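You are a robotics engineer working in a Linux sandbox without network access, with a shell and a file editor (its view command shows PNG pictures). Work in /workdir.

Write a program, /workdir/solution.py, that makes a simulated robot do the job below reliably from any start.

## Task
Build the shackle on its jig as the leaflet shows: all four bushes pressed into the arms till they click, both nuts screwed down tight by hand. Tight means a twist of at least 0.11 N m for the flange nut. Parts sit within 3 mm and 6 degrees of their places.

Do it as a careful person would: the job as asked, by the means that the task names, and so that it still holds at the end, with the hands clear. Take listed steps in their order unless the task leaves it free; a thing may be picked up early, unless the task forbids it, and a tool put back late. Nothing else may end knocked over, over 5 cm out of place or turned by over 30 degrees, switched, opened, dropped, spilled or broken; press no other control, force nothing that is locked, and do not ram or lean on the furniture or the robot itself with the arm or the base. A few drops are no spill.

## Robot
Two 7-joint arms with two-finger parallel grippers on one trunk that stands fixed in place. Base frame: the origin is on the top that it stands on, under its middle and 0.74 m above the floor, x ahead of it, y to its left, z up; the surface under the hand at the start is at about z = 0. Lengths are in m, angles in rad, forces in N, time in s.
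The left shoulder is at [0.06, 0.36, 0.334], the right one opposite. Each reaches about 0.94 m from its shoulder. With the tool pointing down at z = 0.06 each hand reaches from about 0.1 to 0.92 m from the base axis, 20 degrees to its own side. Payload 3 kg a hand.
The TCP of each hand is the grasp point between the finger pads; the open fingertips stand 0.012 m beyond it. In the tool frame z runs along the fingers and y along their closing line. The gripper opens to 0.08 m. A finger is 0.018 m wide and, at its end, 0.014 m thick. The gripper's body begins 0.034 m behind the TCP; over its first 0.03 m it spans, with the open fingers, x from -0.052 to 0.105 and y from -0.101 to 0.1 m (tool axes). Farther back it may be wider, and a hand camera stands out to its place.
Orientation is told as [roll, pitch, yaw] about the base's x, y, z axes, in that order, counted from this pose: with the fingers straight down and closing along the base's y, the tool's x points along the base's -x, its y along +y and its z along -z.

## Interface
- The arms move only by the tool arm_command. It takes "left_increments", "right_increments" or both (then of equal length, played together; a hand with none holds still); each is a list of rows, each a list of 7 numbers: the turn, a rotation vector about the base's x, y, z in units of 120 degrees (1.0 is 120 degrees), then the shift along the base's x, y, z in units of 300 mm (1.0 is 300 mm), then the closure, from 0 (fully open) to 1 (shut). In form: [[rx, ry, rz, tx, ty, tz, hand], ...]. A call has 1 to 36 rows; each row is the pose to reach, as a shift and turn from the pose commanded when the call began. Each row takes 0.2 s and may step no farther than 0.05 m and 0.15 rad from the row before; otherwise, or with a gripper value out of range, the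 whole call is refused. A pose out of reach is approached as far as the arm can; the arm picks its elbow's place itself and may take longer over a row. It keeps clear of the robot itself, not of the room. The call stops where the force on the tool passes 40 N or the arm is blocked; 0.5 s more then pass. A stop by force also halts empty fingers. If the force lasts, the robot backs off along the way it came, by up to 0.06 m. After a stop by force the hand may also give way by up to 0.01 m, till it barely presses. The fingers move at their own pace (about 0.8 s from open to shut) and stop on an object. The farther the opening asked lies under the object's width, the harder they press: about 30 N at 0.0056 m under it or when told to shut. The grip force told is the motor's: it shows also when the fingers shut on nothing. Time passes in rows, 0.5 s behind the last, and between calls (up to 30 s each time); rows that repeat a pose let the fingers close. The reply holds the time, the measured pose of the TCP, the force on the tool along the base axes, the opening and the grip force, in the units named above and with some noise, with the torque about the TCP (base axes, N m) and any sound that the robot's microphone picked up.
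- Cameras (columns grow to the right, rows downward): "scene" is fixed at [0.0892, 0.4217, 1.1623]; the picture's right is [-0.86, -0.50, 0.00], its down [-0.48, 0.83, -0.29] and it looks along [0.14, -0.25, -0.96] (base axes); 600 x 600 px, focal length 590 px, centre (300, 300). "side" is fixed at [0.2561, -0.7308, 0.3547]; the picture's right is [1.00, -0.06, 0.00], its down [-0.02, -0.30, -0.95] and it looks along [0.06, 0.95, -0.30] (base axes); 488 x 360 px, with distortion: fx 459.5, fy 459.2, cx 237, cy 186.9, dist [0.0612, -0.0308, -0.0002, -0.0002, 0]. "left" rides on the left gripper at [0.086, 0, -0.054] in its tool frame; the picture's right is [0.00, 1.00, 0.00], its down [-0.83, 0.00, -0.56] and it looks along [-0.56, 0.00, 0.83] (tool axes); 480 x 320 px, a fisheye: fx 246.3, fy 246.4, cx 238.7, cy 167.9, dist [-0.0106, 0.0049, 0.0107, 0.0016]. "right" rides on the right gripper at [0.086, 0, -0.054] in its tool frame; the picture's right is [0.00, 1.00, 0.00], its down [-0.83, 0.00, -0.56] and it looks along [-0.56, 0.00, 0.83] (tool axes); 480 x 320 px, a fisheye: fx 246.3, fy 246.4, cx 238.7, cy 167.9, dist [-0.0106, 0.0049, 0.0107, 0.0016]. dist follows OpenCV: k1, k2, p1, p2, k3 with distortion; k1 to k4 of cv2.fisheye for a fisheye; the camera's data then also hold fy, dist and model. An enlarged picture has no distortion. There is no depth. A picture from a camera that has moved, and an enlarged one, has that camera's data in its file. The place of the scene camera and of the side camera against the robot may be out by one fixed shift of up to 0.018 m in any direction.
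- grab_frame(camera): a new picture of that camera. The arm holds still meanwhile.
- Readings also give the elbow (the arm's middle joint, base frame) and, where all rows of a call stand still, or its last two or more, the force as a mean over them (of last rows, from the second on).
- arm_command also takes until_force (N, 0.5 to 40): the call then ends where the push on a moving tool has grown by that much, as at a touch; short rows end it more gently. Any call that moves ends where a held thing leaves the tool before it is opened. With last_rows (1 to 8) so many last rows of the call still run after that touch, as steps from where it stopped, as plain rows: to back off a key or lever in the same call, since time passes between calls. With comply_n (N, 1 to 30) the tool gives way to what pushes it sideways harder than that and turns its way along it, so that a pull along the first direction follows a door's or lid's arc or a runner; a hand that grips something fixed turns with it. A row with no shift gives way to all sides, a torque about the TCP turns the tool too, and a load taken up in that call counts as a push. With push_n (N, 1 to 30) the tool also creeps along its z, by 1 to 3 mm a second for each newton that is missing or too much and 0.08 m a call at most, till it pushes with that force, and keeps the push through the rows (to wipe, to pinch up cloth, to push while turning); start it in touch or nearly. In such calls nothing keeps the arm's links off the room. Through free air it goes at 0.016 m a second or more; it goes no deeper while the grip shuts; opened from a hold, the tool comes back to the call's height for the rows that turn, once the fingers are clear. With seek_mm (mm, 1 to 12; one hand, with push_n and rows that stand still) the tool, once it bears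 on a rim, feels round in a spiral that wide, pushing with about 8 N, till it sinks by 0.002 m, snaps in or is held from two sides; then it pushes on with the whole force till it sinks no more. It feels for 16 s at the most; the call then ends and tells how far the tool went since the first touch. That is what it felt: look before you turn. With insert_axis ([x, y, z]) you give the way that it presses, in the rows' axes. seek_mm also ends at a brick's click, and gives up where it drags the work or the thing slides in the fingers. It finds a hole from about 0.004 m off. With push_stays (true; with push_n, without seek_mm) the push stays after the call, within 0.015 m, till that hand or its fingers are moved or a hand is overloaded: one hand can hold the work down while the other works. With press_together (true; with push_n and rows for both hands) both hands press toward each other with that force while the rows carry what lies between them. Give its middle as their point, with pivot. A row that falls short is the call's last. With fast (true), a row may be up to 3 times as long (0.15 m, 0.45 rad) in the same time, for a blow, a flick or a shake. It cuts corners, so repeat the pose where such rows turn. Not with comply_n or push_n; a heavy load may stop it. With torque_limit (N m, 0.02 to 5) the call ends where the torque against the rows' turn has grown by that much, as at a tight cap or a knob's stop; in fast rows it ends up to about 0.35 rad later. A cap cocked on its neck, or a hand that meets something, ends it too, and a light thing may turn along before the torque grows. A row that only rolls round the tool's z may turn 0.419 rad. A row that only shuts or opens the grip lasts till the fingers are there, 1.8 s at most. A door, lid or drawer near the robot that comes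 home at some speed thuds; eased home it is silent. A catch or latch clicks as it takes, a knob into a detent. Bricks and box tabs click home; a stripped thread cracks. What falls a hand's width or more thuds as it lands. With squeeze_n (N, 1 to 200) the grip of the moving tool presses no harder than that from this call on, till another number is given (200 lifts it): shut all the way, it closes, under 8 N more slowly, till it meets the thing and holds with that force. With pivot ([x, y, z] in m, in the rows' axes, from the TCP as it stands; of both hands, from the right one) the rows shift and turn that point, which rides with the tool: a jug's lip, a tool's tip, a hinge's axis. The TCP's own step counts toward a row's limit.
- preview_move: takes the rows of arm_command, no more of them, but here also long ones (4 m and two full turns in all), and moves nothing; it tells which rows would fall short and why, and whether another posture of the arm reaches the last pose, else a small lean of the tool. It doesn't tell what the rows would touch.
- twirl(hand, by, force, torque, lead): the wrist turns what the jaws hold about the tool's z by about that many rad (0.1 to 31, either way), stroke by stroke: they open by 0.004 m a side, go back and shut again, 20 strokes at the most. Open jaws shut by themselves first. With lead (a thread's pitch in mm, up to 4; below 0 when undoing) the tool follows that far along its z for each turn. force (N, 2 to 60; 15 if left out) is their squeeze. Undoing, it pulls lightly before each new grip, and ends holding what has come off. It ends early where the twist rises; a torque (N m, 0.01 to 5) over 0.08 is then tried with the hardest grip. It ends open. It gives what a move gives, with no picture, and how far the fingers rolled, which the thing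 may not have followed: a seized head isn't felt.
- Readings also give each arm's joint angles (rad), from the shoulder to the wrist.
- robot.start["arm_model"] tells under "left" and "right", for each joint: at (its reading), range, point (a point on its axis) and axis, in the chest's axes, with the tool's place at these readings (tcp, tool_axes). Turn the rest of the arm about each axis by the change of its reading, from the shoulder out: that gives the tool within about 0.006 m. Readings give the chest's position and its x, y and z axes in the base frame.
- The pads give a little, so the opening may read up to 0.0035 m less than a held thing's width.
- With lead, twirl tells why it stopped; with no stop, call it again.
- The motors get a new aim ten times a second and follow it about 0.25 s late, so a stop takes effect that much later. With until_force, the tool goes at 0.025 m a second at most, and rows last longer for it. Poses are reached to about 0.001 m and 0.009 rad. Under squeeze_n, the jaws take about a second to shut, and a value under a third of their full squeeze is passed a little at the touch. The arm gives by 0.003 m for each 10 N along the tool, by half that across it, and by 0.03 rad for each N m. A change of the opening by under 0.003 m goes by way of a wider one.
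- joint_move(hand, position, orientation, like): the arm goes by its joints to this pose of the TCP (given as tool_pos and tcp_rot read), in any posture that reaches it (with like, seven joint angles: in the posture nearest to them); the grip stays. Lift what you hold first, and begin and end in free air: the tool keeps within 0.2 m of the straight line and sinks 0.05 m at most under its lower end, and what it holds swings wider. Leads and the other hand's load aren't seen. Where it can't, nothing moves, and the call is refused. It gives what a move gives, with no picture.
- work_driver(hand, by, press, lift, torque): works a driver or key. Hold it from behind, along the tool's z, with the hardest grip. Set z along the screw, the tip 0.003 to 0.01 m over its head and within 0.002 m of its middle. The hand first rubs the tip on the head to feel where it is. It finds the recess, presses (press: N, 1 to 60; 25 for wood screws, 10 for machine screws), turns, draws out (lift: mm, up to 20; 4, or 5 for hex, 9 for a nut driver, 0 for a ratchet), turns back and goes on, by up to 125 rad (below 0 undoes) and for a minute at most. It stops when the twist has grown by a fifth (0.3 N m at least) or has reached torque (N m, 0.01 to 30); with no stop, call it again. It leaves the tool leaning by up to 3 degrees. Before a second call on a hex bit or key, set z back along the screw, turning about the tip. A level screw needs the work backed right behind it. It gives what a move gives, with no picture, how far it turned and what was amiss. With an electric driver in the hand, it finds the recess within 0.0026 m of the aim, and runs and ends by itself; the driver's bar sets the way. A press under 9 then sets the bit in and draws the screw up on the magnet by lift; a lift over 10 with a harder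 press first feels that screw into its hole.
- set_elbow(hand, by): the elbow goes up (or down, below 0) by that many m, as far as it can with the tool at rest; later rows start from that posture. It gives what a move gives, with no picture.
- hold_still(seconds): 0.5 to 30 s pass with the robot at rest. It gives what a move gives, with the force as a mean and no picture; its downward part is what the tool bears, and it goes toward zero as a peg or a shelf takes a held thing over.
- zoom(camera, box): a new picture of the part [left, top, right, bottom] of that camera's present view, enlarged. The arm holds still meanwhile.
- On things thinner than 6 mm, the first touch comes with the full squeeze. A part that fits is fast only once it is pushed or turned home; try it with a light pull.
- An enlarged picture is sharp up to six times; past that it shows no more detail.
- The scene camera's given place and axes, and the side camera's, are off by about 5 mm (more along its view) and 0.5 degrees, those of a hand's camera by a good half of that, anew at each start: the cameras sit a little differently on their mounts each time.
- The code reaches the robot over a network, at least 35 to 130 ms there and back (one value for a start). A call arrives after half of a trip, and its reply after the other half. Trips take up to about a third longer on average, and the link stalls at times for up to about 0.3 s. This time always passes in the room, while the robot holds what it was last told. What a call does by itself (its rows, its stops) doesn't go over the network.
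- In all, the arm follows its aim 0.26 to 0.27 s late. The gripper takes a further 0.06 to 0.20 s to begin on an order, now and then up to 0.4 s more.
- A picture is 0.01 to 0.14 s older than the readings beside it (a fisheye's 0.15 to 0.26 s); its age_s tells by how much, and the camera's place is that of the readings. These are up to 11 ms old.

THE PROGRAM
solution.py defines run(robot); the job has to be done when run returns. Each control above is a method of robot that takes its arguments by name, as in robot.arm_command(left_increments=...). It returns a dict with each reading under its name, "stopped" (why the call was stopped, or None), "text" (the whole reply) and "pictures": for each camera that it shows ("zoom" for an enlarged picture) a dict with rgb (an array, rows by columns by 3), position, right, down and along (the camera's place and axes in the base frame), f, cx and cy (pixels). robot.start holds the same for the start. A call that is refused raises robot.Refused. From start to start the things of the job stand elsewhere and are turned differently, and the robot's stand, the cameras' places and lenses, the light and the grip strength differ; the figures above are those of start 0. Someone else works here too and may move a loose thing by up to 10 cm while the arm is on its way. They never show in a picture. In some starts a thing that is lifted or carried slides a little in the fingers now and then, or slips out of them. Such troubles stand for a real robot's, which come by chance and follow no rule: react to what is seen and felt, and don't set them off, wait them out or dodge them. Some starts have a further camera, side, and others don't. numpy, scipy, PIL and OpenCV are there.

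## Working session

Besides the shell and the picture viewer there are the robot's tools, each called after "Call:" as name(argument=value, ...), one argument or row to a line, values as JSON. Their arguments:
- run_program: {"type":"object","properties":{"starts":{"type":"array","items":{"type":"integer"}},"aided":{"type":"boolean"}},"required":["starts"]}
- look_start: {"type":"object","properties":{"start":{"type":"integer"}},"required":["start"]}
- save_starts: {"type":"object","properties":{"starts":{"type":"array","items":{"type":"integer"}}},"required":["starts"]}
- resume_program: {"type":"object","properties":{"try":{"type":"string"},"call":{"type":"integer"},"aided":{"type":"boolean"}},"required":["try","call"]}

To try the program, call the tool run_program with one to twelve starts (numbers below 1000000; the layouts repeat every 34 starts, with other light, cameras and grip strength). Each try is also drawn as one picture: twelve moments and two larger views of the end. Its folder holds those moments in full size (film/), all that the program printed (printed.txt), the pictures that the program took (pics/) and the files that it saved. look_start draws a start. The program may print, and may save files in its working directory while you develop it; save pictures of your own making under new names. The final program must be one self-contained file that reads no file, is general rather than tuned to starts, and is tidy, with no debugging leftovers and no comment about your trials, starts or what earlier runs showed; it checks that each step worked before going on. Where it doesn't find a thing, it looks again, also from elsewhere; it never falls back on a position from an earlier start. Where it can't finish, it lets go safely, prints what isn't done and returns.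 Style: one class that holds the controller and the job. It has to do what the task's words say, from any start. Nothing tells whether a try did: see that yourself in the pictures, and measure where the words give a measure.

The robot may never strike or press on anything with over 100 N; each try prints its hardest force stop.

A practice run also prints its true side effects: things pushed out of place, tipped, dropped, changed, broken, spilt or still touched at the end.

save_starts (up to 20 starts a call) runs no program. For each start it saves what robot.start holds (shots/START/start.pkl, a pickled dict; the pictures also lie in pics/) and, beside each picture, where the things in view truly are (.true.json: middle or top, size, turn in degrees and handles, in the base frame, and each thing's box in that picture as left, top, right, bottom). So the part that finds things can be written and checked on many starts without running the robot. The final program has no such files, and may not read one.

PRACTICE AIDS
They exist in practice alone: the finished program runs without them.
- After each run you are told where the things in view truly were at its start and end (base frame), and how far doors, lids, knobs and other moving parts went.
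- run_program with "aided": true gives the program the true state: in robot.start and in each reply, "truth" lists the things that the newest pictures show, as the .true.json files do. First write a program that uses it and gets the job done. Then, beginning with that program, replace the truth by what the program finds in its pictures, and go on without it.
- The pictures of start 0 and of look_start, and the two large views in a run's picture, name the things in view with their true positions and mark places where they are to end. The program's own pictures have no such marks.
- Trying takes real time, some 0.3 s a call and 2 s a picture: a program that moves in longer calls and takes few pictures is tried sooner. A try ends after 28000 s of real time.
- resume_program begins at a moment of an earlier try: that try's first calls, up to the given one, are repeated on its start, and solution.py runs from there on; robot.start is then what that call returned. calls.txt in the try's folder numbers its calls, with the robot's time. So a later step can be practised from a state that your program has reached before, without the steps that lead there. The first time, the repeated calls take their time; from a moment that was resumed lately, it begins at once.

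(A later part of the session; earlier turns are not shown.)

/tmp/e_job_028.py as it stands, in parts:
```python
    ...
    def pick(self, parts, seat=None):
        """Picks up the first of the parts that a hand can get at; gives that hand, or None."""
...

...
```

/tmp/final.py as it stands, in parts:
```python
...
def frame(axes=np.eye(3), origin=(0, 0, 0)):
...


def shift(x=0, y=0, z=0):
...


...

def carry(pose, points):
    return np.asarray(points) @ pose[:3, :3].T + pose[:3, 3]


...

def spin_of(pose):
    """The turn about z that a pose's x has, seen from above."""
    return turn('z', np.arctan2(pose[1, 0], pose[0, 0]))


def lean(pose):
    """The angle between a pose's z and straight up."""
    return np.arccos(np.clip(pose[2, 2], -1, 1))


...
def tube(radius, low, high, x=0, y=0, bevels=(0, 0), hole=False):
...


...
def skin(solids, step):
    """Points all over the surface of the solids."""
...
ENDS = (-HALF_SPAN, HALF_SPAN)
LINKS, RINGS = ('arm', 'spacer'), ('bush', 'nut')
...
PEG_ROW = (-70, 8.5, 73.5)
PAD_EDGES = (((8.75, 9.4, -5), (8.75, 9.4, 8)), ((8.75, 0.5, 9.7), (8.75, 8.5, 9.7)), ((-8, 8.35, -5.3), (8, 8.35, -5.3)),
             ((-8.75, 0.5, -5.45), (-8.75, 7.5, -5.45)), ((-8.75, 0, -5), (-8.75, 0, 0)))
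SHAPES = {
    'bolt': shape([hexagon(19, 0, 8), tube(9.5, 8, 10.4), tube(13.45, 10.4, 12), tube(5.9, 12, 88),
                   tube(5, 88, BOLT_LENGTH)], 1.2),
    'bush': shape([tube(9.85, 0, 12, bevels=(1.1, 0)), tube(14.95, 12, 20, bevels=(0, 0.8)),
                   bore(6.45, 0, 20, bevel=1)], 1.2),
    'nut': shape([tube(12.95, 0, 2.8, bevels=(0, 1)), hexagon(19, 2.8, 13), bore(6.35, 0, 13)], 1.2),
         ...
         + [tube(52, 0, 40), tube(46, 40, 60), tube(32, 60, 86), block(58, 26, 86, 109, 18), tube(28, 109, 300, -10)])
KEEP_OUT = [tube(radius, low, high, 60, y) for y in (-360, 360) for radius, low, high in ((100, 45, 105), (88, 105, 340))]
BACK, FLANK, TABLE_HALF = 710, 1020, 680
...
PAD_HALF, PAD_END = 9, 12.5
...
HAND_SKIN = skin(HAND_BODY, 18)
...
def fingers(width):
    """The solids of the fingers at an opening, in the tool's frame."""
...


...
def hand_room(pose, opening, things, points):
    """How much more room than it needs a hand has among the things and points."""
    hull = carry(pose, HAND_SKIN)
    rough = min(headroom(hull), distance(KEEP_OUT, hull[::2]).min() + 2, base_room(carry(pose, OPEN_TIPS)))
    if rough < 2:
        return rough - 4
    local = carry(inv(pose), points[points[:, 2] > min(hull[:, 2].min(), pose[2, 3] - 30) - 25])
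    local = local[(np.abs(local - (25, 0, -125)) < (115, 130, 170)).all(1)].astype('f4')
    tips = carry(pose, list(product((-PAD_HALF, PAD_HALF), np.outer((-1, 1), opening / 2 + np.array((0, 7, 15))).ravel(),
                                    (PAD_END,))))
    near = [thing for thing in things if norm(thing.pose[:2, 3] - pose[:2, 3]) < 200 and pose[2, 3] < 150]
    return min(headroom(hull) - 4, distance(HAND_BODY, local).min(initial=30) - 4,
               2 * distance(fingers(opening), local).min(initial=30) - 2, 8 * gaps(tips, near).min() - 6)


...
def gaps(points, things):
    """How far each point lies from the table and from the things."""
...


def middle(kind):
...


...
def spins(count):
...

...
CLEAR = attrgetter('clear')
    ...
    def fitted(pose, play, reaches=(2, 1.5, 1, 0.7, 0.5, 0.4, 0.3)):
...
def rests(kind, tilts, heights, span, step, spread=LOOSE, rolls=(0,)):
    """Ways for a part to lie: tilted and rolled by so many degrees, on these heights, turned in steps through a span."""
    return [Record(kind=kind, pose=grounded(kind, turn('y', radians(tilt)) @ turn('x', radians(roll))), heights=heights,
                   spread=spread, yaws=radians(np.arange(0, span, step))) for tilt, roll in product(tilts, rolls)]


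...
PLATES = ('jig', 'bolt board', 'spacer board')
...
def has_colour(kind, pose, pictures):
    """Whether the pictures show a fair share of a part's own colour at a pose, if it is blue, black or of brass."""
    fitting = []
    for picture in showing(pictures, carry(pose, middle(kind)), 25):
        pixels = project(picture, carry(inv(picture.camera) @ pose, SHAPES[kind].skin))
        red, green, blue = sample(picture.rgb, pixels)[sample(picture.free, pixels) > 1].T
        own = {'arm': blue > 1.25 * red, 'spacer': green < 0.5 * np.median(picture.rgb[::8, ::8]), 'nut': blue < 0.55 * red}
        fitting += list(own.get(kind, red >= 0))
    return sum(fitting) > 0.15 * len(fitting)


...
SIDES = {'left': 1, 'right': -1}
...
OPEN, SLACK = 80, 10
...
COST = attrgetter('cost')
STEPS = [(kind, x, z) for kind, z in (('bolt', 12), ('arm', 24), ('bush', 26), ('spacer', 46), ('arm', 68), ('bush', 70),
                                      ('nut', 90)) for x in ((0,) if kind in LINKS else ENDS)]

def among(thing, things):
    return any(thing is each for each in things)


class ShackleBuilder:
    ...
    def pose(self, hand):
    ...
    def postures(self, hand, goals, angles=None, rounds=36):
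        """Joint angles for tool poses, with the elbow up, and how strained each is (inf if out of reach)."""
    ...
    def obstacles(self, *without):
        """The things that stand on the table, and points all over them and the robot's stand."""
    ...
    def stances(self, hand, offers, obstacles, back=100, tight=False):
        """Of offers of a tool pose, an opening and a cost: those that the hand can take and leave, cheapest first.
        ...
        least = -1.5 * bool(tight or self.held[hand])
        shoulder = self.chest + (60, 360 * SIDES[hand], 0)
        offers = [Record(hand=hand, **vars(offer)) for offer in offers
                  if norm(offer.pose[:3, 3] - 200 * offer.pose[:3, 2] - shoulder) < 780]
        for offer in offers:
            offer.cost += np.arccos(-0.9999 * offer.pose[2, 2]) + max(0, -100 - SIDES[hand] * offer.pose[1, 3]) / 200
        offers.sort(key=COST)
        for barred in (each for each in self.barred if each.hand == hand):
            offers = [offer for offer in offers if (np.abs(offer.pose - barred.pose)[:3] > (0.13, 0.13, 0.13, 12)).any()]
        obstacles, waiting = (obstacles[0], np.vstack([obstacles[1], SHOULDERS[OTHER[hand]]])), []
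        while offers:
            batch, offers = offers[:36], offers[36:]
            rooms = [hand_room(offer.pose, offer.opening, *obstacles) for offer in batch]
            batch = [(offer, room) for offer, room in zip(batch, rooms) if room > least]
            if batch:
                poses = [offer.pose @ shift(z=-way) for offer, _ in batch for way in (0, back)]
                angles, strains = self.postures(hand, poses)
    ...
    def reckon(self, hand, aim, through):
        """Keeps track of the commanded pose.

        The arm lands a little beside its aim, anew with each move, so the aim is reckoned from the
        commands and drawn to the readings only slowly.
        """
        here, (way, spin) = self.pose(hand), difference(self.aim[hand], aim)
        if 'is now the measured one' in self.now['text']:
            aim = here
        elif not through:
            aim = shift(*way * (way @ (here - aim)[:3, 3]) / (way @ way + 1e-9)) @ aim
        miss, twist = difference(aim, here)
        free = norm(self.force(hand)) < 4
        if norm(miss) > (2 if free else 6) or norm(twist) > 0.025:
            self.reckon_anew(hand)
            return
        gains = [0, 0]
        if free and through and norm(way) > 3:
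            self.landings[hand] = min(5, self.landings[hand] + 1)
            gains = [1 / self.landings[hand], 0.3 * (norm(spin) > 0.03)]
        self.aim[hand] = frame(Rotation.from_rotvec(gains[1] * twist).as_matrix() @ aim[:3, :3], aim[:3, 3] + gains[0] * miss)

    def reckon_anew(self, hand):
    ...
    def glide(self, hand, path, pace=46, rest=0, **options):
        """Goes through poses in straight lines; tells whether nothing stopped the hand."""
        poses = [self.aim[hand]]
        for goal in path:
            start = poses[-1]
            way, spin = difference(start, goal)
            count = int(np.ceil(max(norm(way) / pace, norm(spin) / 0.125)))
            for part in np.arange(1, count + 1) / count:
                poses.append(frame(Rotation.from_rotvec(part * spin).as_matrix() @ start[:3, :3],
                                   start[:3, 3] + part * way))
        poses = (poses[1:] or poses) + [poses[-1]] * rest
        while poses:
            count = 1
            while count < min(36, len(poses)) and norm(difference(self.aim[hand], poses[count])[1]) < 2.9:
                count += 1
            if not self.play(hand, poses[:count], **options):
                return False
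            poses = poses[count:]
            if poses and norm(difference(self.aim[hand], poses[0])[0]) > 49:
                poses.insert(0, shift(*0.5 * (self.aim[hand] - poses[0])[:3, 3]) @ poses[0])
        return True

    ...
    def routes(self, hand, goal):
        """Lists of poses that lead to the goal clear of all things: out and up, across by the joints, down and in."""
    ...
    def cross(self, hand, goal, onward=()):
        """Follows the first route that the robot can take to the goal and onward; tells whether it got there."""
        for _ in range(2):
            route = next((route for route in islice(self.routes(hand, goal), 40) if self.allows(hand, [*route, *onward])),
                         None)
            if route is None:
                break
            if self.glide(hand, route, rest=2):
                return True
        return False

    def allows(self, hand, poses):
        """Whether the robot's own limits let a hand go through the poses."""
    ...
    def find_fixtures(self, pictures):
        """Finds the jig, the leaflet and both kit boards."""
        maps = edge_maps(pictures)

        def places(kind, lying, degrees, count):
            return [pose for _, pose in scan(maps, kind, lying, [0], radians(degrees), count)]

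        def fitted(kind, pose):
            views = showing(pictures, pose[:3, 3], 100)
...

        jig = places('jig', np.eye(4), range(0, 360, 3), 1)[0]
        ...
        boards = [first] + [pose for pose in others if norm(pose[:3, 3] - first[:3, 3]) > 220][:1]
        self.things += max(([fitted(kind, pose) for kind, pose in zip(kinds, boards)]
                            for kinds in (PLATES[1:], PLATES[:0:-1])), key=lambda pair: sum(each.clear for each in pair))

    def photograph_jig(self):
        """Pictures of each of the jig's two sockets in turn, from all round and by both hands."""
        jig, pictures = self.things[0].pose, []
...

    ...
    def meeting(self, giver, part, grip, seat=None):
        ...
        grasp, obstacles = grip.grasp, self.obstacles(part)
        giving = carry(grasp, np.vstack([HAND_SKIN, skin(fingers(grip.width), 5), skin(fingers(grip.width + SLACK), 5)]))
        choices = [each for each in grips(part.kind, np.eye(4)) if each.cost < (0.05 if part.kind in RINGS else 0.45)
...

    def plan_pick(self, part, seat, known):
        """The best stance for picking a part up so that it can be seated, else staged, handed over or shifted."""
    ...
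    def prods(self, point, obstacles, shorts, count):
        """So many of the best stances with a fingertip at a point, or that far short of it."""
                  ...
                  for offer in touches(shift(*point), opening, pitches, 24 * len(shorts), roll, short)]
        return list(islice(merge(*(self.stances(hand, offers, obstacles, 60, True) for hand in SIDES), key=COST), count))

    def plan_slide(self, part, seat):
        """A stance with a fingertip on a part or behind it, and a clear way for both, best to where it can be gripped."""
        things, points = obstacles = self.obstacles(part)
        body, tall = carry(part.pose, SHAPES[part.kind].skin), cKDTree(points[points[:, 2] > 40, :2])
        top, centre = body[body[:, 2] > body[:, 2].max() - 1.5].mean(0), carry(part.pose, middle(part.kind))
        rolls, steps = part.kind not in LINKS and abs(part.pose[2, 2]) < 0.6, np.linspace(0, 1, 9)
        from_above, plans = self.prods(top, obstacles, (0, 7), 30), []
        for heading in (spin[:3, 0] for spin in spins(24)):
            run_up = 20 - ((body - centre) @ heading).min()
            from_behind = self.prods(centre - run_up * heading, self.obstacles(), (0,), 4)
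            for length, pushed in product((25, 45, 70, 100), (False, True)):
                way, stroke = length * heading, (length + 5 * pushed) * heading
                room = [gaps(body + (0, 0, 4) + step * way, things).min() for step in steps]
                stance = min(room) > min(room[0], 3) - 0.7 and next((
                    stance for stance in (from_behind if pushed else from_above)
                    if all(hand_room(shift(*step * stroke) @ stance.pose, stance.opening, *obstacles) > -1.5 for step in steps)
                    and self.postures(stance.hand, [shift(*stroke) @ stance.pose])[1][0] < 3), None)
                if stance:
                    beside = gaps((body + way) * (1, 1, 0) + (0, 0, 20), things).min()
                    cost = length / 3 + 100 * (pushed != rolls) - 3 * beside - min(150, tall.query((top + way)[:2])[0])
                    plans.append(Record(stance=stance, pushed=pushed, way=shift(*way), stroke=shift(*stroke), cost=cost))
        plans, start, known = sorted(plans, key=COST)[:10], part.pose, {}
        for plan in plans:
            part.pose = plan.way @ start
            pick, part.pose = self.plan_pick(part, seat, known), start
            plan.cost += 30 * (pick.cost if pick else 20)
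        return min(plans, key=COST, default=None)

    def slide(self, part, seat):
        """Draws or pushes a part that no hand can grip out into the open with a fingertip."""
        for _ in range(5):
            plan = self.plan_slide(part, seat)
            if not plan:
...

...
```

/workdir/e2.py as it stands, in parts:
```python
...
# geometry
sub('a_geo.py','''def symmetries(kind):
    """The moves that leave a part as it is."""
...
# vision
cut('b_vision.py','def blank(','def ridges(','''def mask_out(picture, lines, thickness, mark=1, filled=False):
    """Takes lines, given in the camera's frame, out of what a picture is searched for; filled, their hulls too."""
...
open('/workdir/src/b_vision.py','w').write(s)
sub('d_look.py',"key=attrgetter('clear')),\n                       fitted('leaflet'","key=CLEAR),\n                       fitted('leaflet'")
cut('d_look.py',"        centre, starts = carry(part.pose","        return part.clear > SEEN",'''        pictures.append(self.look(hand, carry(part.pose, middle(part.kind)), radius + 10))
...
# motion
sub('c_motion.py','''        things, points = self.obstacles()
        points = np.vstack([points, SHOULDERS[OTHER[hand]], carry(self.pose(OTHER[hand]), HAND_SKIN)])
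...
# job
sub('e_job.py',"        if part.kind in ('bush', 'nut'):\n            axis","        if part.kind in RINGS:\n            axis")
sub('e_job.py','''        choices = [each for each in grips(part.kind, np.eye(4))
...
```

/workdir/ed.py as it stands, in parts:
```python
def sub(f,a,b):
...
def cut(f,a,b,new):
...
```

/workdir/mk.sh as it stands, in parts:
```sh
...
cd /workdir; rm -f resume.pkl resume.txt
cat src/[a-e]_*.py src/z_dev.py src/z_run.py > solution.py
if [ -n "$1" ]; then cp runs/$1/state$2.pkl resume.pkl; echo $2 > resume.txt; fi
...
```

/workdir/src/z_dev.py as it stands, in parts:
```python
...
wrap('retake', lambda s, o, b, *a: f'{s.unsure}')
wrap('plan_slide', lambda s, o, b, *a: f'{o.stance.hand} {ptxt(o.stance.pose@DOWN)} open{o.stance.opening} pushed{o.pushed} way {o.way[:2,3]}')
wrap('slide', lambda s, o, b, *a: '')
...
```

```bash
cd /workdir; python - <<'E'
from ed import *
cut('a_geo.py','def spin_of','def lean','')
cut('a_geo.py','PAD_EDGES =','SHAPES = {','''PAD_EDGES = (((8.75, 9.4, -5), (8.75, 9.4, 8)), ((8.75, 0.5, 9.7), (8.75, 8.5, 9.7)),
             ((-8, 8.35, -5.3), (8, 8.35, -5.3)), ((-8.75, 0.5, -5.45), (-8.75, 7.5, -5.45)),
             ((-8.75, 0, -5), (-8.75, 0, 0)))
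''')
sub('a_geo.py','KEEP_OUT = [tube(radius, low, high, 60, y) for y in (-360, 360) for radius, low, high in ((100, 45, 105), (88, 105, 340))]','KEEP_OUT = [tube(*size, 60, y) for y in (-360, 360) for size in ((100, 45, 105), (88, 105, 340))]')
cut('a_geo.py','    tips = carry(pose, list(product((-PAD_HALF','    near = [','''    across = np.outer((-1, 1), opening / 2 + np.array((0, 7, 15))).ravel()
    tips = carry(pose, list(product((-PAD_HALF, PAD_HALF), across, (PAD_END,))))
''')
sub('b_vision.py','"""Ways for a part to lie: tilted and rolled by so many degrees, on these heights, turned in steps through a span."""','"""Ways for a part to lie: tilted and rolled by so many degrees, on these heights, turned through a span."""')
sub('b_vision.py',"""        own = {'arm': blue > 1.25 * red, 'spacer': green < 0.5 * np.median(picture.rgb[::8, ::8]), 'nut': blue < 0.55 * red}
""","""        own = {'arm': blue > 1.25 * red, 'nut': blue < 0.55 * red,
               'spacer': green < 0.5 * np.median(picture.rgb[::8, ::8])}
""")
cut('c_motion.py','STEPS = [','\n\ndef among','''LAYERS = (('bolt', 12), ('arm', 24), ('bush', 26), ('spacer', 46), ('arm', 68), ('bush', 70), ('nut', 90))
STEPS = [(kind, x, z) for kind, z in LAYERS for x in ((0,) if kind in LINKS else ENDS)]
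''')
sub('c_motion.py',"offers = [offer for offer in offers if (np.abs(offer.pose - barred.pose)[:3] > (0.13, 0.13, 0.13, 12)).any()]","offers = [each for each in offers if (np.abs(each.pose - barred.pose)[:3] > (0.13, 0.13, 0.13, 12)).any()]")
sub('c_motion.py',"""        self.aim[hand] = frame(Rotation.from_rotvec(gains[1] * twist).as_matrix() @ aim[:3, :3], aim[:3, 3] + gains[0] * miss)
""","""        self.aim[hand] = stepped(aim, gains[0] * miss, gains[1] * twist)
""")
sub('c_motion.py',"""            for part in np.arange(1, count + 1) / count:
                poses.append(frame(Rotation.from_rotvec(part * spin).as_matrix() @ start[:3, :3],
                                   start[:3, 3] + part * way))
""","""            poses += [stepped(start, part * way, part * spin) for part in np.arange(1, count + 1) / count]
""")
sub('a_geo.py','def carry(pose, points):','''def stepped(pose, way, spin):
    """The pose after a shift and a turn along the base's axes."""
    return frame(Rotation.from_rotvec(spin).as_matrix() @ pose[:3, :3], pose[:3, 3] + way)


def carry(pose, points):''')
cut('c_motion.py','            route = next((route for route in islice','            if route is None','''            routes = islice(self.routes(hand, goal), 40)
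            route = next((route for route in routes if self.allows(hand, [*route, *onward])), None)
''')
cut('d_look.py','        self.things += max(([fitted(kind, pose)','\n    def photograph_jig','''        pairs = ([fitted(kind, pose) for kind, pose in zip(kinds, boards)] for kinds in (PLATES[1:], PLATES[:0:-1]))
        self.things += max(pairs, key=lambda pair: sum(map(CLEAR, pair)))
''')
sub('e_job.py',"giving = carry(grasp, np.vstack([HAND_SKIN, skin(fingers(grip.width), 5), skin(fingers(grip.width + SLACK), 5)]))","giving = carry(grasp, np.vstack([HAND_SKIN] + [skin(fingers(grip.width + slack), 5) for slack in (0, SLACK)]))")
sub('e_job.py',"""        return list(islice(merge(*(self.stances(hand, offers, obstacles, 60, True) for hand in SIDES), key=COST), count))
""","""        stances = merge(*(self.stances(hand, offers, obstacles, 60, True) for hand in SIDES), key=COST)
        return list(islice(stances, count))
""")
cut('e_job.py','    def plan_slide(self','    def slide(self','''    def plan_slide(self, part, seat):
        """A stance with a fingertip on a part or behind it, and a clear way to where the part can best be gripped."""
        things, points = obstacles = self.obstacles(part)
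        body, tall = carry(part.pose, SHAPES[part.kind].skin), cKDTree(points[points[:, 2] > 40, :2])
        top, centre = body[body[:, 2] > body[:, 2].max() - 1.5].mean(0), carry(part.pose, middle(part.kind))
        rolls, steps = part.kind not in LINKS and abs(part.pose[2, 2]) < 0.6, np.linspace(0, 1, 9)

        def can_follow(stance, stroke):
            return (all(hand_room(shift(*step * stroke) @ stance.pose, stance.opening, *obstacles) > -1.5
                        for step in steps) and self.postures(stance.hand, [shift(*stroke) @ stance.pose])[1][0] < 3)

        from_above, plans = self.prods(top, obstacles, (0, 7), 30), []
        for heading in (spin[:3, 0] for spin in spins(24)):
            run_up = 20 - ((body - centre) @ heading).min()
            from_behind = self.prods(centre - run_up * heading, self.obstacles(), (0,), 4)
            for length, pushed in product((25, 45, 70, 100), (False, True)):
                way, stroke = length * heading, (length + 5 * pushed) * heading
                room = [gaps(body + (0, 0, 4) + step * way, things).min() for step in steps]
                stance = min(room) > min(room[0], 3) - 0.7 and next(
                    (each for each in (from_behind if pushed else from_above) if can_follow(each, stroke)), None)
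                if stance:
                    beside = gaps((body + way) * (1, 1, 0) + (0, 0, 20), things).min()
                    cost = length / 3 + 100 * (pushed != rolls) - 3 * beside - min(150, tall.query((top + way)[:2])[0])
                    plans.append(Record(stance=stance, pushed=pushed, way=way, stroke=shift(*stroke), cost=cost))
        plans, start, known = sorted(plans, key=COST)[:10], part.pose, {}
        for plan in plans:
            part.pose = shift(*plan.way) @ start
            pick, part.pose = self.plan_pick(part, seat, known), start
            plan.cost += 30 * (pick.cost if pick else 20)
        return min(plans, key=COST, default=None)

''')
sub('z_dev.py',"way {o.way[:2,3]}","way {o.way[:2]}")
E
cat src/[a-e]_*.py > /tmp/final.py; python lint.py /tmp/final.py; ./mk.sh; cat stress.txt; python s30.py | head -3
```

```text
unused globals {'run'}
never called run
never called __init__
unused in staging {'seat'}
unused in shifting {'seat'}
long [] lines 1780
0.45
[(array([448.42,   8.56,   0.  ]), np.float64(0.0))] 6
(np.float64(380.0), np.float64(480.0), 229.30620743572354) 1.2 s ('left', 22.1, np.float64(1.68), array([-9.,  0.,  0.]), array([-0., -0.,  1.])) [('meeting', 'left')]
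  meet [20. -0. 14.] [-0.  0. -1.] 22.1 9.5 [array([450.,   0., 200.]), array([452.89, -14.  , 171.14])] seating True
```

Call:
run_program(
  starts=[107,108,111,114,140,141,143,146,155,166],
  aided=true,
)

```text
start 107: the program ran to its end; ended at 2984 s after 1777 calls; force stops 0; side effects: sh bush3 on the floor; picture: runs/040_start107/film.png
truly, at the start (base frame, m): shackle arm middle [0.422, 0.277, 0.027], turned -85.0 degrees; shackle arm middle [0.427, -0.228, 0.027], turned -76.0 degrees; shackle bolt middle [0.316, 0.187, 0.058], turned -178.0 degrees; shackle bolt middle [0.439, -0.07, 0.046], turned -2.0 degrees; twin spacer middle [0.313, -0.432, 0.011], turned -117.0 degrees; flanged bush middle [0.218, 0.318, 0.01], turned 102.0 degrees; flanged bush middle [0.16, 0.247, 0.01], turned -132.0 degrees; flanged bush middle [0.36, -0.236, 0.022], turned 18.0 degrees; flanged bush middle [0.416, -0.373, 0.01], turned 73.0 degrees; flange nut middle [0.269, 0.062, 0.019], turned -173.0 degrees; flange nut middle [0.245, -0.228, 0.019], turned 29.0 degrees; leaflet middle [0.612, 0.115, 0.133], turned -90.0 degrees; spacer kit board middle [0.357, -0.246, 0.01], turned -76.0 degrees; bolt kit board middle [0.35, 0.271, 0.01], turned -85.0 degrees
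truly, at the end (base frame, m): shackle arm middle [0.301, 0.0, 0.075], turned -90.0 degrees; shackle arm middle [0.3, 0.0, 0.031], turned -90.0 degrees; shackle bolt middle [0.3, -0.055, 0.058], turned 150.0 degrees; shackle bolt middle [0.3, 0.055, 0.058], turned 90.0 degrees; twin spacer middle [0.301, 0.0, 0.057], turned -90.0 degrees; flanged bush middle [0.301, -0.055, 0.08], turned 131.0 degrees; flanged bush middle [0.3, 0.055, 0.036], turned -69.0 degrees; flanged bush middle [0.3, -0.055, 0.036], turned -162.0 degrees; flanged bush middle [0.064, 0.222, -0.728], turned 80.0 degrees; flange nut middle [0.441, 0.093, 0.007], turned 180.0 degrees; flange nut middle [0.245, -0.228, 0.019], turned 29.0 degrees
Trying again: the bolt has slipped out of the fingers.
Trying again: the bolt has slipped out of the fingers.
Trying again: the bolt has slipped out of the fingers.
Trying again: the bolt has slipped out of the fingers.
Trying again: the bush has slipped out of the fingers.
Trying again: the bush has slipped out of the fingers.
Trying again: the spacer has slipped out of the fingers.
Trying again: the arm has slipped out of the fingers.
Trying again: the arm has slipped out of the fingers.
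Trying again: the bush has slipped out of the fingers.
Trying again: the fingers did not get the bush.
Trying again: the fingers did not get the bush.
Trying again: the fingers did not get the bush.
Trying again: the bush is not where it was.
Trying again: the fingers did not get the bush.
Trying again: the bush is not where it was.
Trying again: the bush is not where it was.
Trying again: the bush is not where it was.
Trying again: the bush is not where it was.
Given up, as the bush is not where it was. Not built in: bush, nut, nut
2983.8 973 366 MB

start 108: the program ran to its end; ended at 1883 s after 855 calls; force stops 0; side effects: none; picture: runs/040_start108/film.png
truly, at the start (base frame, m): shackle arm middle [0.444, 0.134, 0.027], turned -95.0 degrees; shackle arm middle [0.35, -0.371, 0.027], turned -73.0 degrees; shackle bolt middle [0.157, -0.076, 0.046], turned -118.0 degrees; shackle bolt middle [0.346, 0.318, 0.01], turned 149.0 degrees; twin spacer middle [0.389, -0.141, 0.018], turned -47.0 degrees; flanged bush middle [0.207, 0.311, 0.01], turned -93.0 degrees; flanged bush middle [0.2, 0.153, 0.01], turned 85.0 degrees; flanged bush middle [0.238, -0.425, 0.022], turned -7.0 degrees; flanged bush middle [0.23, -0.587, 0.01], turned 96.0 degrees; flange nut middle [0.116, 0.068, 0.007], turned 166.0 degrees; flange nut middle [0.251, -0.364, 0.019], turned -120.0 degrees; leaflet middle [0.625, -0.124, 0.133], turned -88.0 degrees; spacer kit board middle [0.281, -0.392, 0.01], turned -73.0 degrees; bolt kit board middle [0.372, 0.141, 0.01], turned -95.0 degrees
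truly, at the end (base frame, m): shackle arm middle [0.3, -0.1, 0.075], turned -90.0 degrees; shackle arm middle [0.3, -0.1, 0.031], turned 90.0 degrees; shackle bolt middle [0.3, -0.155, 0.058], turned 25.0 degrees; shackle bolt middle [0.3, -0.045, 0.058], turned 24.0 degrees; twin spacer middle [0.3, -0.1, 0.057], turned 90.0 degrees; flanged bush middle [0.3, -0.155, 0.036], turned -153.0 degrees; flanged bush middle [0.3, -0.155, 0.08], turned 155.0 degrees; flanged bush middle [0.299, -0.045, 0.036], turned 84.0 degrees; flanged bush middle [0.3, -0.045, 0.08], turned 159.0 degrees; flange nut middle [0.3, -0.045, 0.097], turned -36.0 degrees; flange nut middle [0.3, -0.155, 0.097], turned -95.0 degrees
Trying again: the arm has slipped out of the fingers.
Trying again: the arm has shifted in the fingers.
Trying again: the bush has slipped out of the fingers.
Trying again: the nut has slipped out of the fingers.
Trying again: the nut has slipped out of the fingers.
The shackle is built.
1882.9 397 354 MB

start 111: the program ran to its end; ended at 1937 s after 997 calls; force stops 0; side effects: none; picture: runs/040_start111/film.png
truly, at the start (base frame, m): shackle arm middle [0.431, 0.341, 0.027], turned -87.0 degrees; shackle arm middle [0.416, -0.133, 0.027], turned -91.0 degrees; shackle bolt middle [0.488, 0.405, 0.046], turned 132.0 degrees; shackle bolt middle [0.286, 0.497, 0.046], turned 5.0 degrees; twin spacer middle [0.387, 0.125, 0.018], turned 152.0 degrees; flanged bush middle [0.241, 0.412, 0.022], turned 69.0 degrees; flanged bush middle [0.329, 0.266, 0.022], turned -37.0 degrees; flanged bush middle [0.171, -0.196, 0.01], turned -5.0 degrees; flanged bush middle [0.244, -0.313, 0.01], turned 57.0 degrees; flange nut middle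 [0.285, 0.224, 0.019], turned -177.0 degrees; flange nut middle [0.306, -0.048, 0.019], turned 74.0 degrees; leaflet middle [0.631, 0.016, 0.133], turned -96.0 degrees; spacer kit board middle [0.344, -0.133, 0.01], turned -91.0 degrees; bolt kit board middle [0.359, 0.338, 0.01], turned -87.0 degrees
truly, at the end (base frame, m): shackle arm middle [0.3, 0.1, 0.075], turned -90.0 degrees; shackle arm middle [0.3, 0.1, 0.031], turned -90.0 degrees; shackle bolt middle [0.3, 0.155, 0.058], turned -156.0 degrees; shackle bolt middle [0.3, 0.045, 0.058], turned -35.0 degrees; twin spacer middle [0.3, 0.1, 0.057], turned 89.0 degrees; flanged bush middle [0.3, 0.045, 0.08], turned 14.0 degrees; flanged bush middle [0.3, 0.045, 0.036], turned -94.0 degrees; flanged bush middle [0.3, 0.155, 0.08], turned -43.0 degrees; flanged bush middle [0.3, 0.155, 0.036], turned 87.0 degrees; flange nut middle [0.3, 0.155, 0.097], turned 145.0 degrees; flange nut middle [0.3, 0.045, 0.097], turned 25.0 degrees
Trying again: the spacer has slipped out of the fingers.
Trying again: the bolt has slipped out of the fingers.
Trying again: the bolt is not where it was.
Trying again: the bolt is not where it was.
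Trying again: the bolt does not go on.
Trying again: the bush has slipped out of the fingers.
Trying again: the nut has slipped out of the fingers.
The shackle is built.
1937.2 385 360 MB

start 114: the program ran to its end; ended at 1631 s after 834 calls; force stops 0; side effects: none; picture: runs/040_start114/film.png
truly, at the start (base frame, m): shackle arm middle [0.382, 0.041, 0.027], turned -98.0 degrees; shackle arm middle [0.424, -0.476, 0.027], turned -98.0 degrees; shackle bolt middle [0.193, 0.173, 0.046], turned -166.0 degrees; shackle bolt middle [0.306, 0.143, 0.058], turned 67.0 degrees; twin spacer middle [0.412, -0.194, 0.011], turned -135.0 degrees; flanged bush middle [0.256, 0.165, 0.022], turned -14.0 degrees; flanged bush middle [0.177, 0.066, 0.01], turned 106.0 degrees; flanged bush middle [0.18, -0.46, 0.01], turned -16.0 degrees; flanged bush middle [0.295, -0.528, 0.022], turned 3.0 degrees; flange nut middle [0.197, -0.043, 0.019], turned 27.0 degrees; flange nut middle [0.354, -0.421, 0.019], turned -131.0 degrees; spacer kit board middle [0.352, -0.466, 0.01], turned -98.0 degrees; leaflet middle [0.637, -0.3, 0.133], turned -95.0 degrees; bolt kit board middle [0.311, 0.051, 0.01], turned -98.0 degrees
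truly, at the end (base frame, m): shackle arm middle [0.3, -0.2, 0.031], turned -90.0 degrees; shackle arm middle [0.3, -0.2, 0.075], turned -90.0 degrees; shackle bolt middle [0.3, -0.145, 0.058], turned -36.0 degrees; shackle bolt middle [0.3, -0.255, 0.058], turned 25.0 degrees; twin spacer middle [0.3, -0.2, 0.057], turned -90.0 degrees; flanged bush middle [0.3, -0.145, 0.08], turned 161.0 degrees; flanged bush middle [0.3, -0.145, 0.036], turned 135.0 degrees; flanged bush middle [0.3, -0.255, 0.08], turned 107.0 degrees; flanged bush middle [0.3, -0.255, 0.036], turned -25.0 degrees; flange nut middle [0.3, -0.145, 0.097], turned -156.0 degrees; flange nut middle [0.3, -0.255, 0.097], turned -35.0 degrees
Trying again: the bolt has slipped out of the fingers.
Trying again: the arm has slipped out of the fingers.
Trying again: the nut has slipped out of the fingers.
Trying again: the nut has slipped out of the fingers.
The shackle is built.
1631.1 556 313 MB

start 140: the program ran to its end; ended at 1757 s after 875 calls; force stops 0; side effects: none; picture: runs/040_start140/film.png
truly, at the start (base frame, m): shackle arm middle [0.423, 0.361, 0.027], turned -77.0 degrees; shackle arm middle [0.371, -0.203, 0.027], turned -91.0 degrees; shackle bolt middle [0.316, 0.08, 0.058], turned 115.0 degrees; shackle bolt middle [0.224, -0.038, 0.046], turned 28.0 degrees; twin spacer middle [0.335, -0.079, 0.019], turned -14.0 degrees; flanged bush middle [0.284, 0.388, 0.022], turned -153.0 degrees; flanged bush middle [0.24, 0.333, 0.022], turned -83.0 degrees; flanged bush middle [0.169, -0.238, 0.01], turned -75.0 degrees; flanged bush middle [0.342, -0.353, 0.01], turned -95.0 degrees; flange nut middle [0.18, 0.235, 0.007], turned 48.0 degrees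; flange nut middle [0.206, -0.172, 0.019], turned -20.0 degrees; leaflet middle [0.58, -0.053, 0.133], turned -87.0 degrees; bolt kit board middle [0.353, 0.345, 0.01], turned -77.0 degrees; spacer kit board middle [0.299, -0.201, 0.01], turned -91.0 degrees
truly, at the end (base frame, m): shackle arm middle [0.3, 0.05, 0.075], turned -90.0 degrees; shackle arm middle [0.3, 0.05, 0.031], turned -90.0 degrees; shackle bolt middle [0.3, 0.105, 0.058], turned -156.0 degrees; shackle bolt middle [0.3, -0.005, 0.058], turned 25.0 degrees; twin spacer middle [0.299, 0.05, 0.057], turned -90.0 degrees; flanged bush middle [0.3, 0.105, 0.036], turned 160.0 degrees; flanged bush middle [0.3, -0.005, 0.08], turned -87.0 degrees; flanged bush middle [0.3, 0.105, 0.08], turned -126.0 degrees; flanged bush middle [0.3, -0.005, 0.036], turned -99.0 degrees; flange nut middle [0.3, 0.105, 0.097], turned 24.0 degrees; flange nut middle [0.3, -0.005, 0.097], turned 24.0 degrees
Trying again: the bolt has slipped out of the fingers.
Trying again: the bolt is not where it was.
Trying again: the bush has slipped out of the fingers.
Trying again: the bush is not where it was.
Trying again: the bush has slipped out of the fingers.
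Trying again: the nut has slipped out of the fingers.
The shackle is built.
1757.0 413 358 MB

start 141: the program ran to its end; ended at 2669 s after 1445 calls; force stops 0; side effects: none; picture: runs/040_start141/film.png
truly, at the start (base frame, m): shackle arm middle [0.422, 0.277, 0.027], turned -85.0 degrees; shackle arm middle [0.427, -0.228, 0.027], turned -76.0 degrees; shackle bolt middle [0.316, 0.187, 0.058], turned -178.0 degrees; shackle bolt middle [0.439, -0.07, 0.046], turned -2.0 degrees; twin spacer middle [0.313, -0.432, 0.011], turned -117.0 degrees; flanged bush middle [0.218, 0.318, 0.01], turned 102.0 degrees; flanged bush middle [0.16, 0.247, 0.01], turned -132.0 degrees; flanged bush middle [0.36, -0.236, 0.022], turned 18.0 degrees; flanged bush middle [0.416, -0.373, 0.01], turned 73.0 degrees; flange nut middle [0.269, 0.062, 0.019], turned -173.0 degrees; flange nut middle [0.245, -0.228, 0.019], turned 29.0 degrees; leaflet middle [0.612, 0.115, 0.133], turned -90.0 degrees; spacer kit board middle [0.357, -0.246, 0.01], turned -76.0 degrees; bolt kit board middle [0.35, 0.271, 0.01], turned -85.0 degrees
truly, at the end (base frame, m): shackle arm middle [0.3, 0.0, 0.031], turned -90.0 degrees; shackle arm middle [0.3, 0.0, 0.075], turned 90.0 degrees; shackle bolt middle [0.3, -0.055, 0.058], turned 30.0 degrees; shackle bolt middle [0.3, 0.055, 0.058], turned -90.0 degrees; twin spacer middle [0.299, 0.0, 0.057], turned 90.0 degrees; flanged bush middle [0.3, 0.055, 0.08], turned -91.0 degrees; flanged bush middle [0.3, -0.055, 0.08], turned -81.0 degrees; flanged bush middle [0.3, -0.055, 0.036], turned 80.0 degrees; flanged bush middle [0.3, 0.055, 0.036], turned 100.0 degrees; flange nut middle [0.33, -0.04,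 0.019], turned 29.0 degrees; flange nut middle [0.245, -0.228, 0.019], turned 29.0 degrees
Trying again: the bolt has slipped out of the fingers.
Trying again: the bush has slipped out of the fingers.
Trying again: the arm has slipped out of the fingers.
Trying again: the bush has slipped out of the fingers.
Trying again: the nut has slipped out of the fingers.
Trying again: the nut is not where it was.
Trying again: the nut is not where it was.
Trying again: the nut is not where it was.
Trying again: the nut is not where it was.
Trying again: the nut is not where it was.
Trying again: the nut is not where it was.
Trying again: the nut is not where it was.
Trying again: the nut is not where it was.
Given up, as the nut is not where it was. Not built in: nut, nut
2668.5 1173 362 MB

start 143: the program ran to its end; ended at 1825 s after 891 calls; force stops 0; side effects: none; picture: runs/040_start143/film.png
truly, at the start (base frame, m): shackle arm middle [0.435, 0.369, 0.027], turned -91.0 degrees; shackle arm middle [0.397, -0.16, 0.027], turned -90.0 degrees; shackle bolt middle [0.257, 0.22, 0.046], turned -97.0 degrees; shackle bolt middle [0.359, 0.544, 0.01], turned 3.0 degrees; twin spacer middle [0.461, -0.074, 0.011], turned 102.0 degrees; flanged bush middle [0.25, 0.523, 0.01], turned 156.0 degrees; flanged bush middle [0.291, 0.382, 0.022], turned -91.0 degrees; flanged bush middle [0.178, -0.17, 0.01], turned 114.0 degrees; flanged bush middle [0.22, -0.224, 0.022], turned -131.0 degrees; flange nut middle [0.239, 0.358, 0.013], turned 151.0 degrees; flange nut middle [0.286, 0.011, 0.019], turned -79.0 degrees; leaflet middle [0.634, 0.08, 0.133], turned -91.0 degrees; bolt kit board middle [0.363, 0.371, 0.01], turned -91.0 degrees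; spacer kit board middle [0.325, -0.16, 0.01], turned -90.0 degrees
truly, at the end (base frame, m): shackle arm middle [0.3, 0.1, 0.075], turned 90.0 degrees; shackle arm middle [0.3, 0.1, 0.031], turned -90.0 degrees; shackle bolt middle [0.3, 0.045, 0.058], turned 145.0 degrees; shackle bolt middle [0.3, 0.155, 0.058], turned 84.0 degrees; twin spacer middle [0.3, 0.1, 0.057], turned 90.0 degrees; flanged bush middle [0.3, 0.045, 0.036], turned 32.0 degrees; flanged bush middle [0.3, 0.155, 0.08], turned 0.0 degrees; flanged bush middle [0.3, 0.155, 0.036], turned -7.0 degrees; flanged bush middle [0.3, 0.045, 0.08], turned -131.0 degrees; flange nut middle [0.3, 0.155, 0.097], turned 23.0 degrees; flange nut middle [0.3, 0.045, 0.097], turned 86.0 degrees
Trying again: the arm has slipped out of the fingers.
Trying again: the bush is not where it was.
Trying again: the bush has slipped out of the fingers.
Trying again: the nut has slipped out of the fingers.
Trying again: the fingers did not get the nut.
The shackle is built.
1824.4 354 341 MB

start 146: the program ran to its end; ended at 3707 s after 2197 calls; force stops 0; side effects: none; picture: runs/040_start146/film.png
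truly, at the start (base frame, m): shackle arm middle [0.4, 0.282, 0.027], turned -89.0 degrees; shackle arm middle [0.394, -0.219, 0.027], turned -88.0 degrees; shackle bolt middle [0.406, 0.149, 0.046], turned -115.0 degrees; shackle bolt middle [0.368, 0.075, 0.046], turned -64.0 degrees; twin spacer middle [0.238, -0.085, 0.018], turned 118.0 degrees; flanged bush middle [0.217, 0.342, 0.022], turned 84.0 degrees; flanged bush middle [0.187, 0.236, 0.01], turned 20.0 degrees; flanged bush middle [0.283, -0.256, 0.022], turned 89.0 degrees; flanged bush middle [0.288, -0.408, 0.01], turned 59.0 degrees; flange nut middle [0.162, 0.121, 0.007], turned -61.0 degrees; flange nut middle [0.281, -0.188, 0.019], turned -124.0 degrees; spacer kit board middle [0.322, -0.221, 0.01], turned -88.0 degrees; leaflet middle [0.614, 0.051, 0.133], turned -97.0 degrees; bolt kit board middle [0.328, 0.281, 0.01], turned -89.0 degrees
truly, at the end (base frame, m): shackle arm middle [0.285, 0.002, 0.039], turned -97.0 degrees; shackle arm middle [0.46, -0.266, 0.015], turned 53.0 degrees; shackle bolt middle [0.259, -0.053, 0.02], turned 66.0 degrees; shackle bolt middle [0.279, 0.06, 0.058], turned -93.0 degrees; twin spacer middle [0.38, -0.451, 0.011], turned -45.0 degrees; flanged bush middle [0.217, 0.342, 0.022], turned 84.0 degrees; flanged bush middle [0.276, -0.052, 0.047], turned 86.0 degrees; flanged bush middle [0.283, -0.256, 0.022], turned 89.0 degrees; flanged bush middle [0.289, 0.057, 0.039], turned -31.0 degrees; flange nut middle [0.162, 0.121, 0.007], turned -61.0 degrees; flange nut middle [0.281, -0.188, 0.019], turned -124.0 degrees
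Trying again: the bolt has slipped out of the fingers.
Trying again: the bolt is not where it was.
Trying again: the bolt has slipped out of the fingers.
Trying again: the arm does not go on.
Trying again: the arm does not go on.
Trying again: the arm has slipped out of the fingers.
Trying again: the arm is not where it was.
Trying again: the arm is not where it was.
Trying again: the arm is not where it was.
Trying again: the arm is not where it was.
Trying again: the arm is not where it was.
Trying again: the arm is not where it was.
Trying again: the arm is not where it was.
Trying again: the arm is not where it was.
Trying again: the bush has slipped out of the fingers.
Trying again: the spacer has slipped out of the fingers.
Trying again: the spacer does not go on.
Trying again: the spacer has slipped out of the fingers.
Trying again: the spacer does not go on.
Trying again: the spacer does not go on.
Trying again: the spacer has slipped out of the fingers.
Trying again: the spacer does not go on.
Trying again: the spacer does not go on.
Trying again: the spacer does not go on.
Given up, as the right hand finds no way. Not built in: spacer, arm, bush, bush, nut, nut
3706.6 728 360 MB

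start 155: the program ran to its end; ended at 2102 s after 1103 calls; force stops 0; side effects: none; picture: runs/040_start155/film.png
truly, at the start (base frame, m): shackle arm middle [0.391, 0.347, 0.027], turned -79.0 degrees; shackle arm middle [0.409, -0.169, 0.027], turned -76.0 degrees; shackle bolt middle [0.319, 0.497, 0.046], turned 55.0 degrees; shackle bolt middle [0.31, 0.097, 0.058], turned 55.0 degrees; twin spacer middle [0.429, 0.089, 0.011], turned 16.0 degrees; flanged bush middle [0.189, 0.339, 0.014], turned -66.0 degrees; flanged bush middle [0.246, 0.297, 0.022], turned 158.0 degrees; flanged bush middle [0.268, -0.187, 0.022], turned -70.0 degrees; flanged bush middle [0.189, -0.286, 0.01], turned 18.0 degrees; flange nut middle [0.194, 0.166, 0.007], turned 65.0 degrees; flange nut middle [0.191, 0.11, 0.007], turned 164.0 degrees; leaflet middle [0.633, 0.134, 0.133], turned -95.0 degrees; bolt kit board middle [0.321, 0.333, 0.01], turned -79.0 degrees
truly, at the end (base frame, m): shackle arm middle [0.3, 0.1, 0.031], turned -90.0 degrees; shackle arm middle [0.3, 0.1, 0.075], turned -90.0 degrees; shackle bolt middle [0.3, 0.155, 0.058], turned 144.0 degrees; shackle bolt middle [0.3, 0.045, 0.058], turned -36.0 degrees; twin spacer middle [0.3, 0.1, 0.057], turned 90.0 degrees; flanged bush middle [0.3, 0.155, 0.08], turned -126.0 degrees; flanged bush middle [0.3, 0.045, 0.036], turned -92.0 degrees; flanged bush middle [0.3, 0.155, 0.036], turned 161.0 degrees; flanged bush middle [0.3, 0.045, 0.08], turned -174.0 degrees; flange nut middle [0.3, 0.155, 0.097], turned 85.0 degrees; flange nut middle [0.3, 0.045, 0.097], turned -155.0 degrees
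Trying again: the bolt has slipped out of the fingers.
Trying again: the bush is not where it was.
Trying again: the bolt has slipped out of the fingers.
Trying again: the arm has slipped out of the fingers.
The shackle is built.
2102.2 710 378 MB

start 166: the program ran to its end; ended at 1780 s after 1026 calls; force stops 0; side effects: none; picture: runs/040_start166/film.png
truly, at the start (base frame, m): shackle arm middle [0.419, 0.258, 0.027], turned -83.0 degrees; shackle arm middle [0.43, -0.272, 0.027], turned -100.0 degrees; shackle bolt middle [0.237, 0.421, 0.01], turned 50.0 degrees; shackle bolt middle [0.186, 0.191, 0.046], turned 134.0 degrees; twin spacer middle [0.162, -0.027, 0.011], turned -84.0 degrees; flanged bush middle [0.245, 0.309, 0.022], turned 46.0 degrees; flanged bush middle [0.219, 0.254, 0.01], turned -64.0 degrees; flanged bush middle [0.342, -0.277, 0.022], turned -112.0 degrees; flanged bush middle [0.18, -0.297, 0.01], turned 174.0 degrees; flange nut middle [0.096, 0.021, 0.007], turned 78.0 degrees; flange nut middle [0.39, -0.226, 0.019], turned 112.0 degrees; leaflet middle [0.628, -0.053, 0.133], turned -93.0 degrees; bolt kit board middle [0.348, 0.249, 0.01], turned -83.0 degrees; spacer kit board middle [0.359, -0.259, 0.01], turned -100.0 degrees
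truly, at the end (base frame, m): shackle arm middle [0.301, 0.0, 0.031], turned -90.0 degrees; shackle arm middle [0.38, 0.48, 0.007], turned -135.0 degrees; shackle bolt middle [0.3, 0.055, 0.058], turned 29.0 degrees; shackle bolt middle [0.301, -0.055, 0.058], turned -150.0 degrees; twin spacer middle [0.26, -0.07, 0.019], turned -60.0 degrees; flanged bush middle [0.245, 0.309, 0.022], turned 46.0 degrees; flanged bush middle [0.3, 0.055, 0.036], turned 55.0 degrees; flanged bush middle [0.301, -0.055, 0.036], turned -87.0 degrees; flanged bush middle [0.18, -0.297, 0.01], turned 174.0 degrees; flange nut middle [0.096, 0.021, 0.007], turned 78.0 degrees; flange nut middle [0.39, -0.226, 0.019], turned 112.0 degrees
Trying again: the arm has slipped out of the fingers.
Trying again: the bush has slipped out of the fingers.
Trying again: the spacer has slipped out of the fingers.
Trying again: the spacer is not where it was.
Trying again: the spacer is not where it was.
Trying again: the spacer is not where it was.
Trying again: no loose spacer is to be seen.
Trying again: the spacer is not where it was.
Trying again: no hand can get at the spacer.
Trying again: the spacer is not where it was.
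Trying again: the spacer is not where it was.
Given up, as the spacer is not where it was. Not built in: spacer, arm, bush, bush, nut, nut
1779.9 959 380 MB
```

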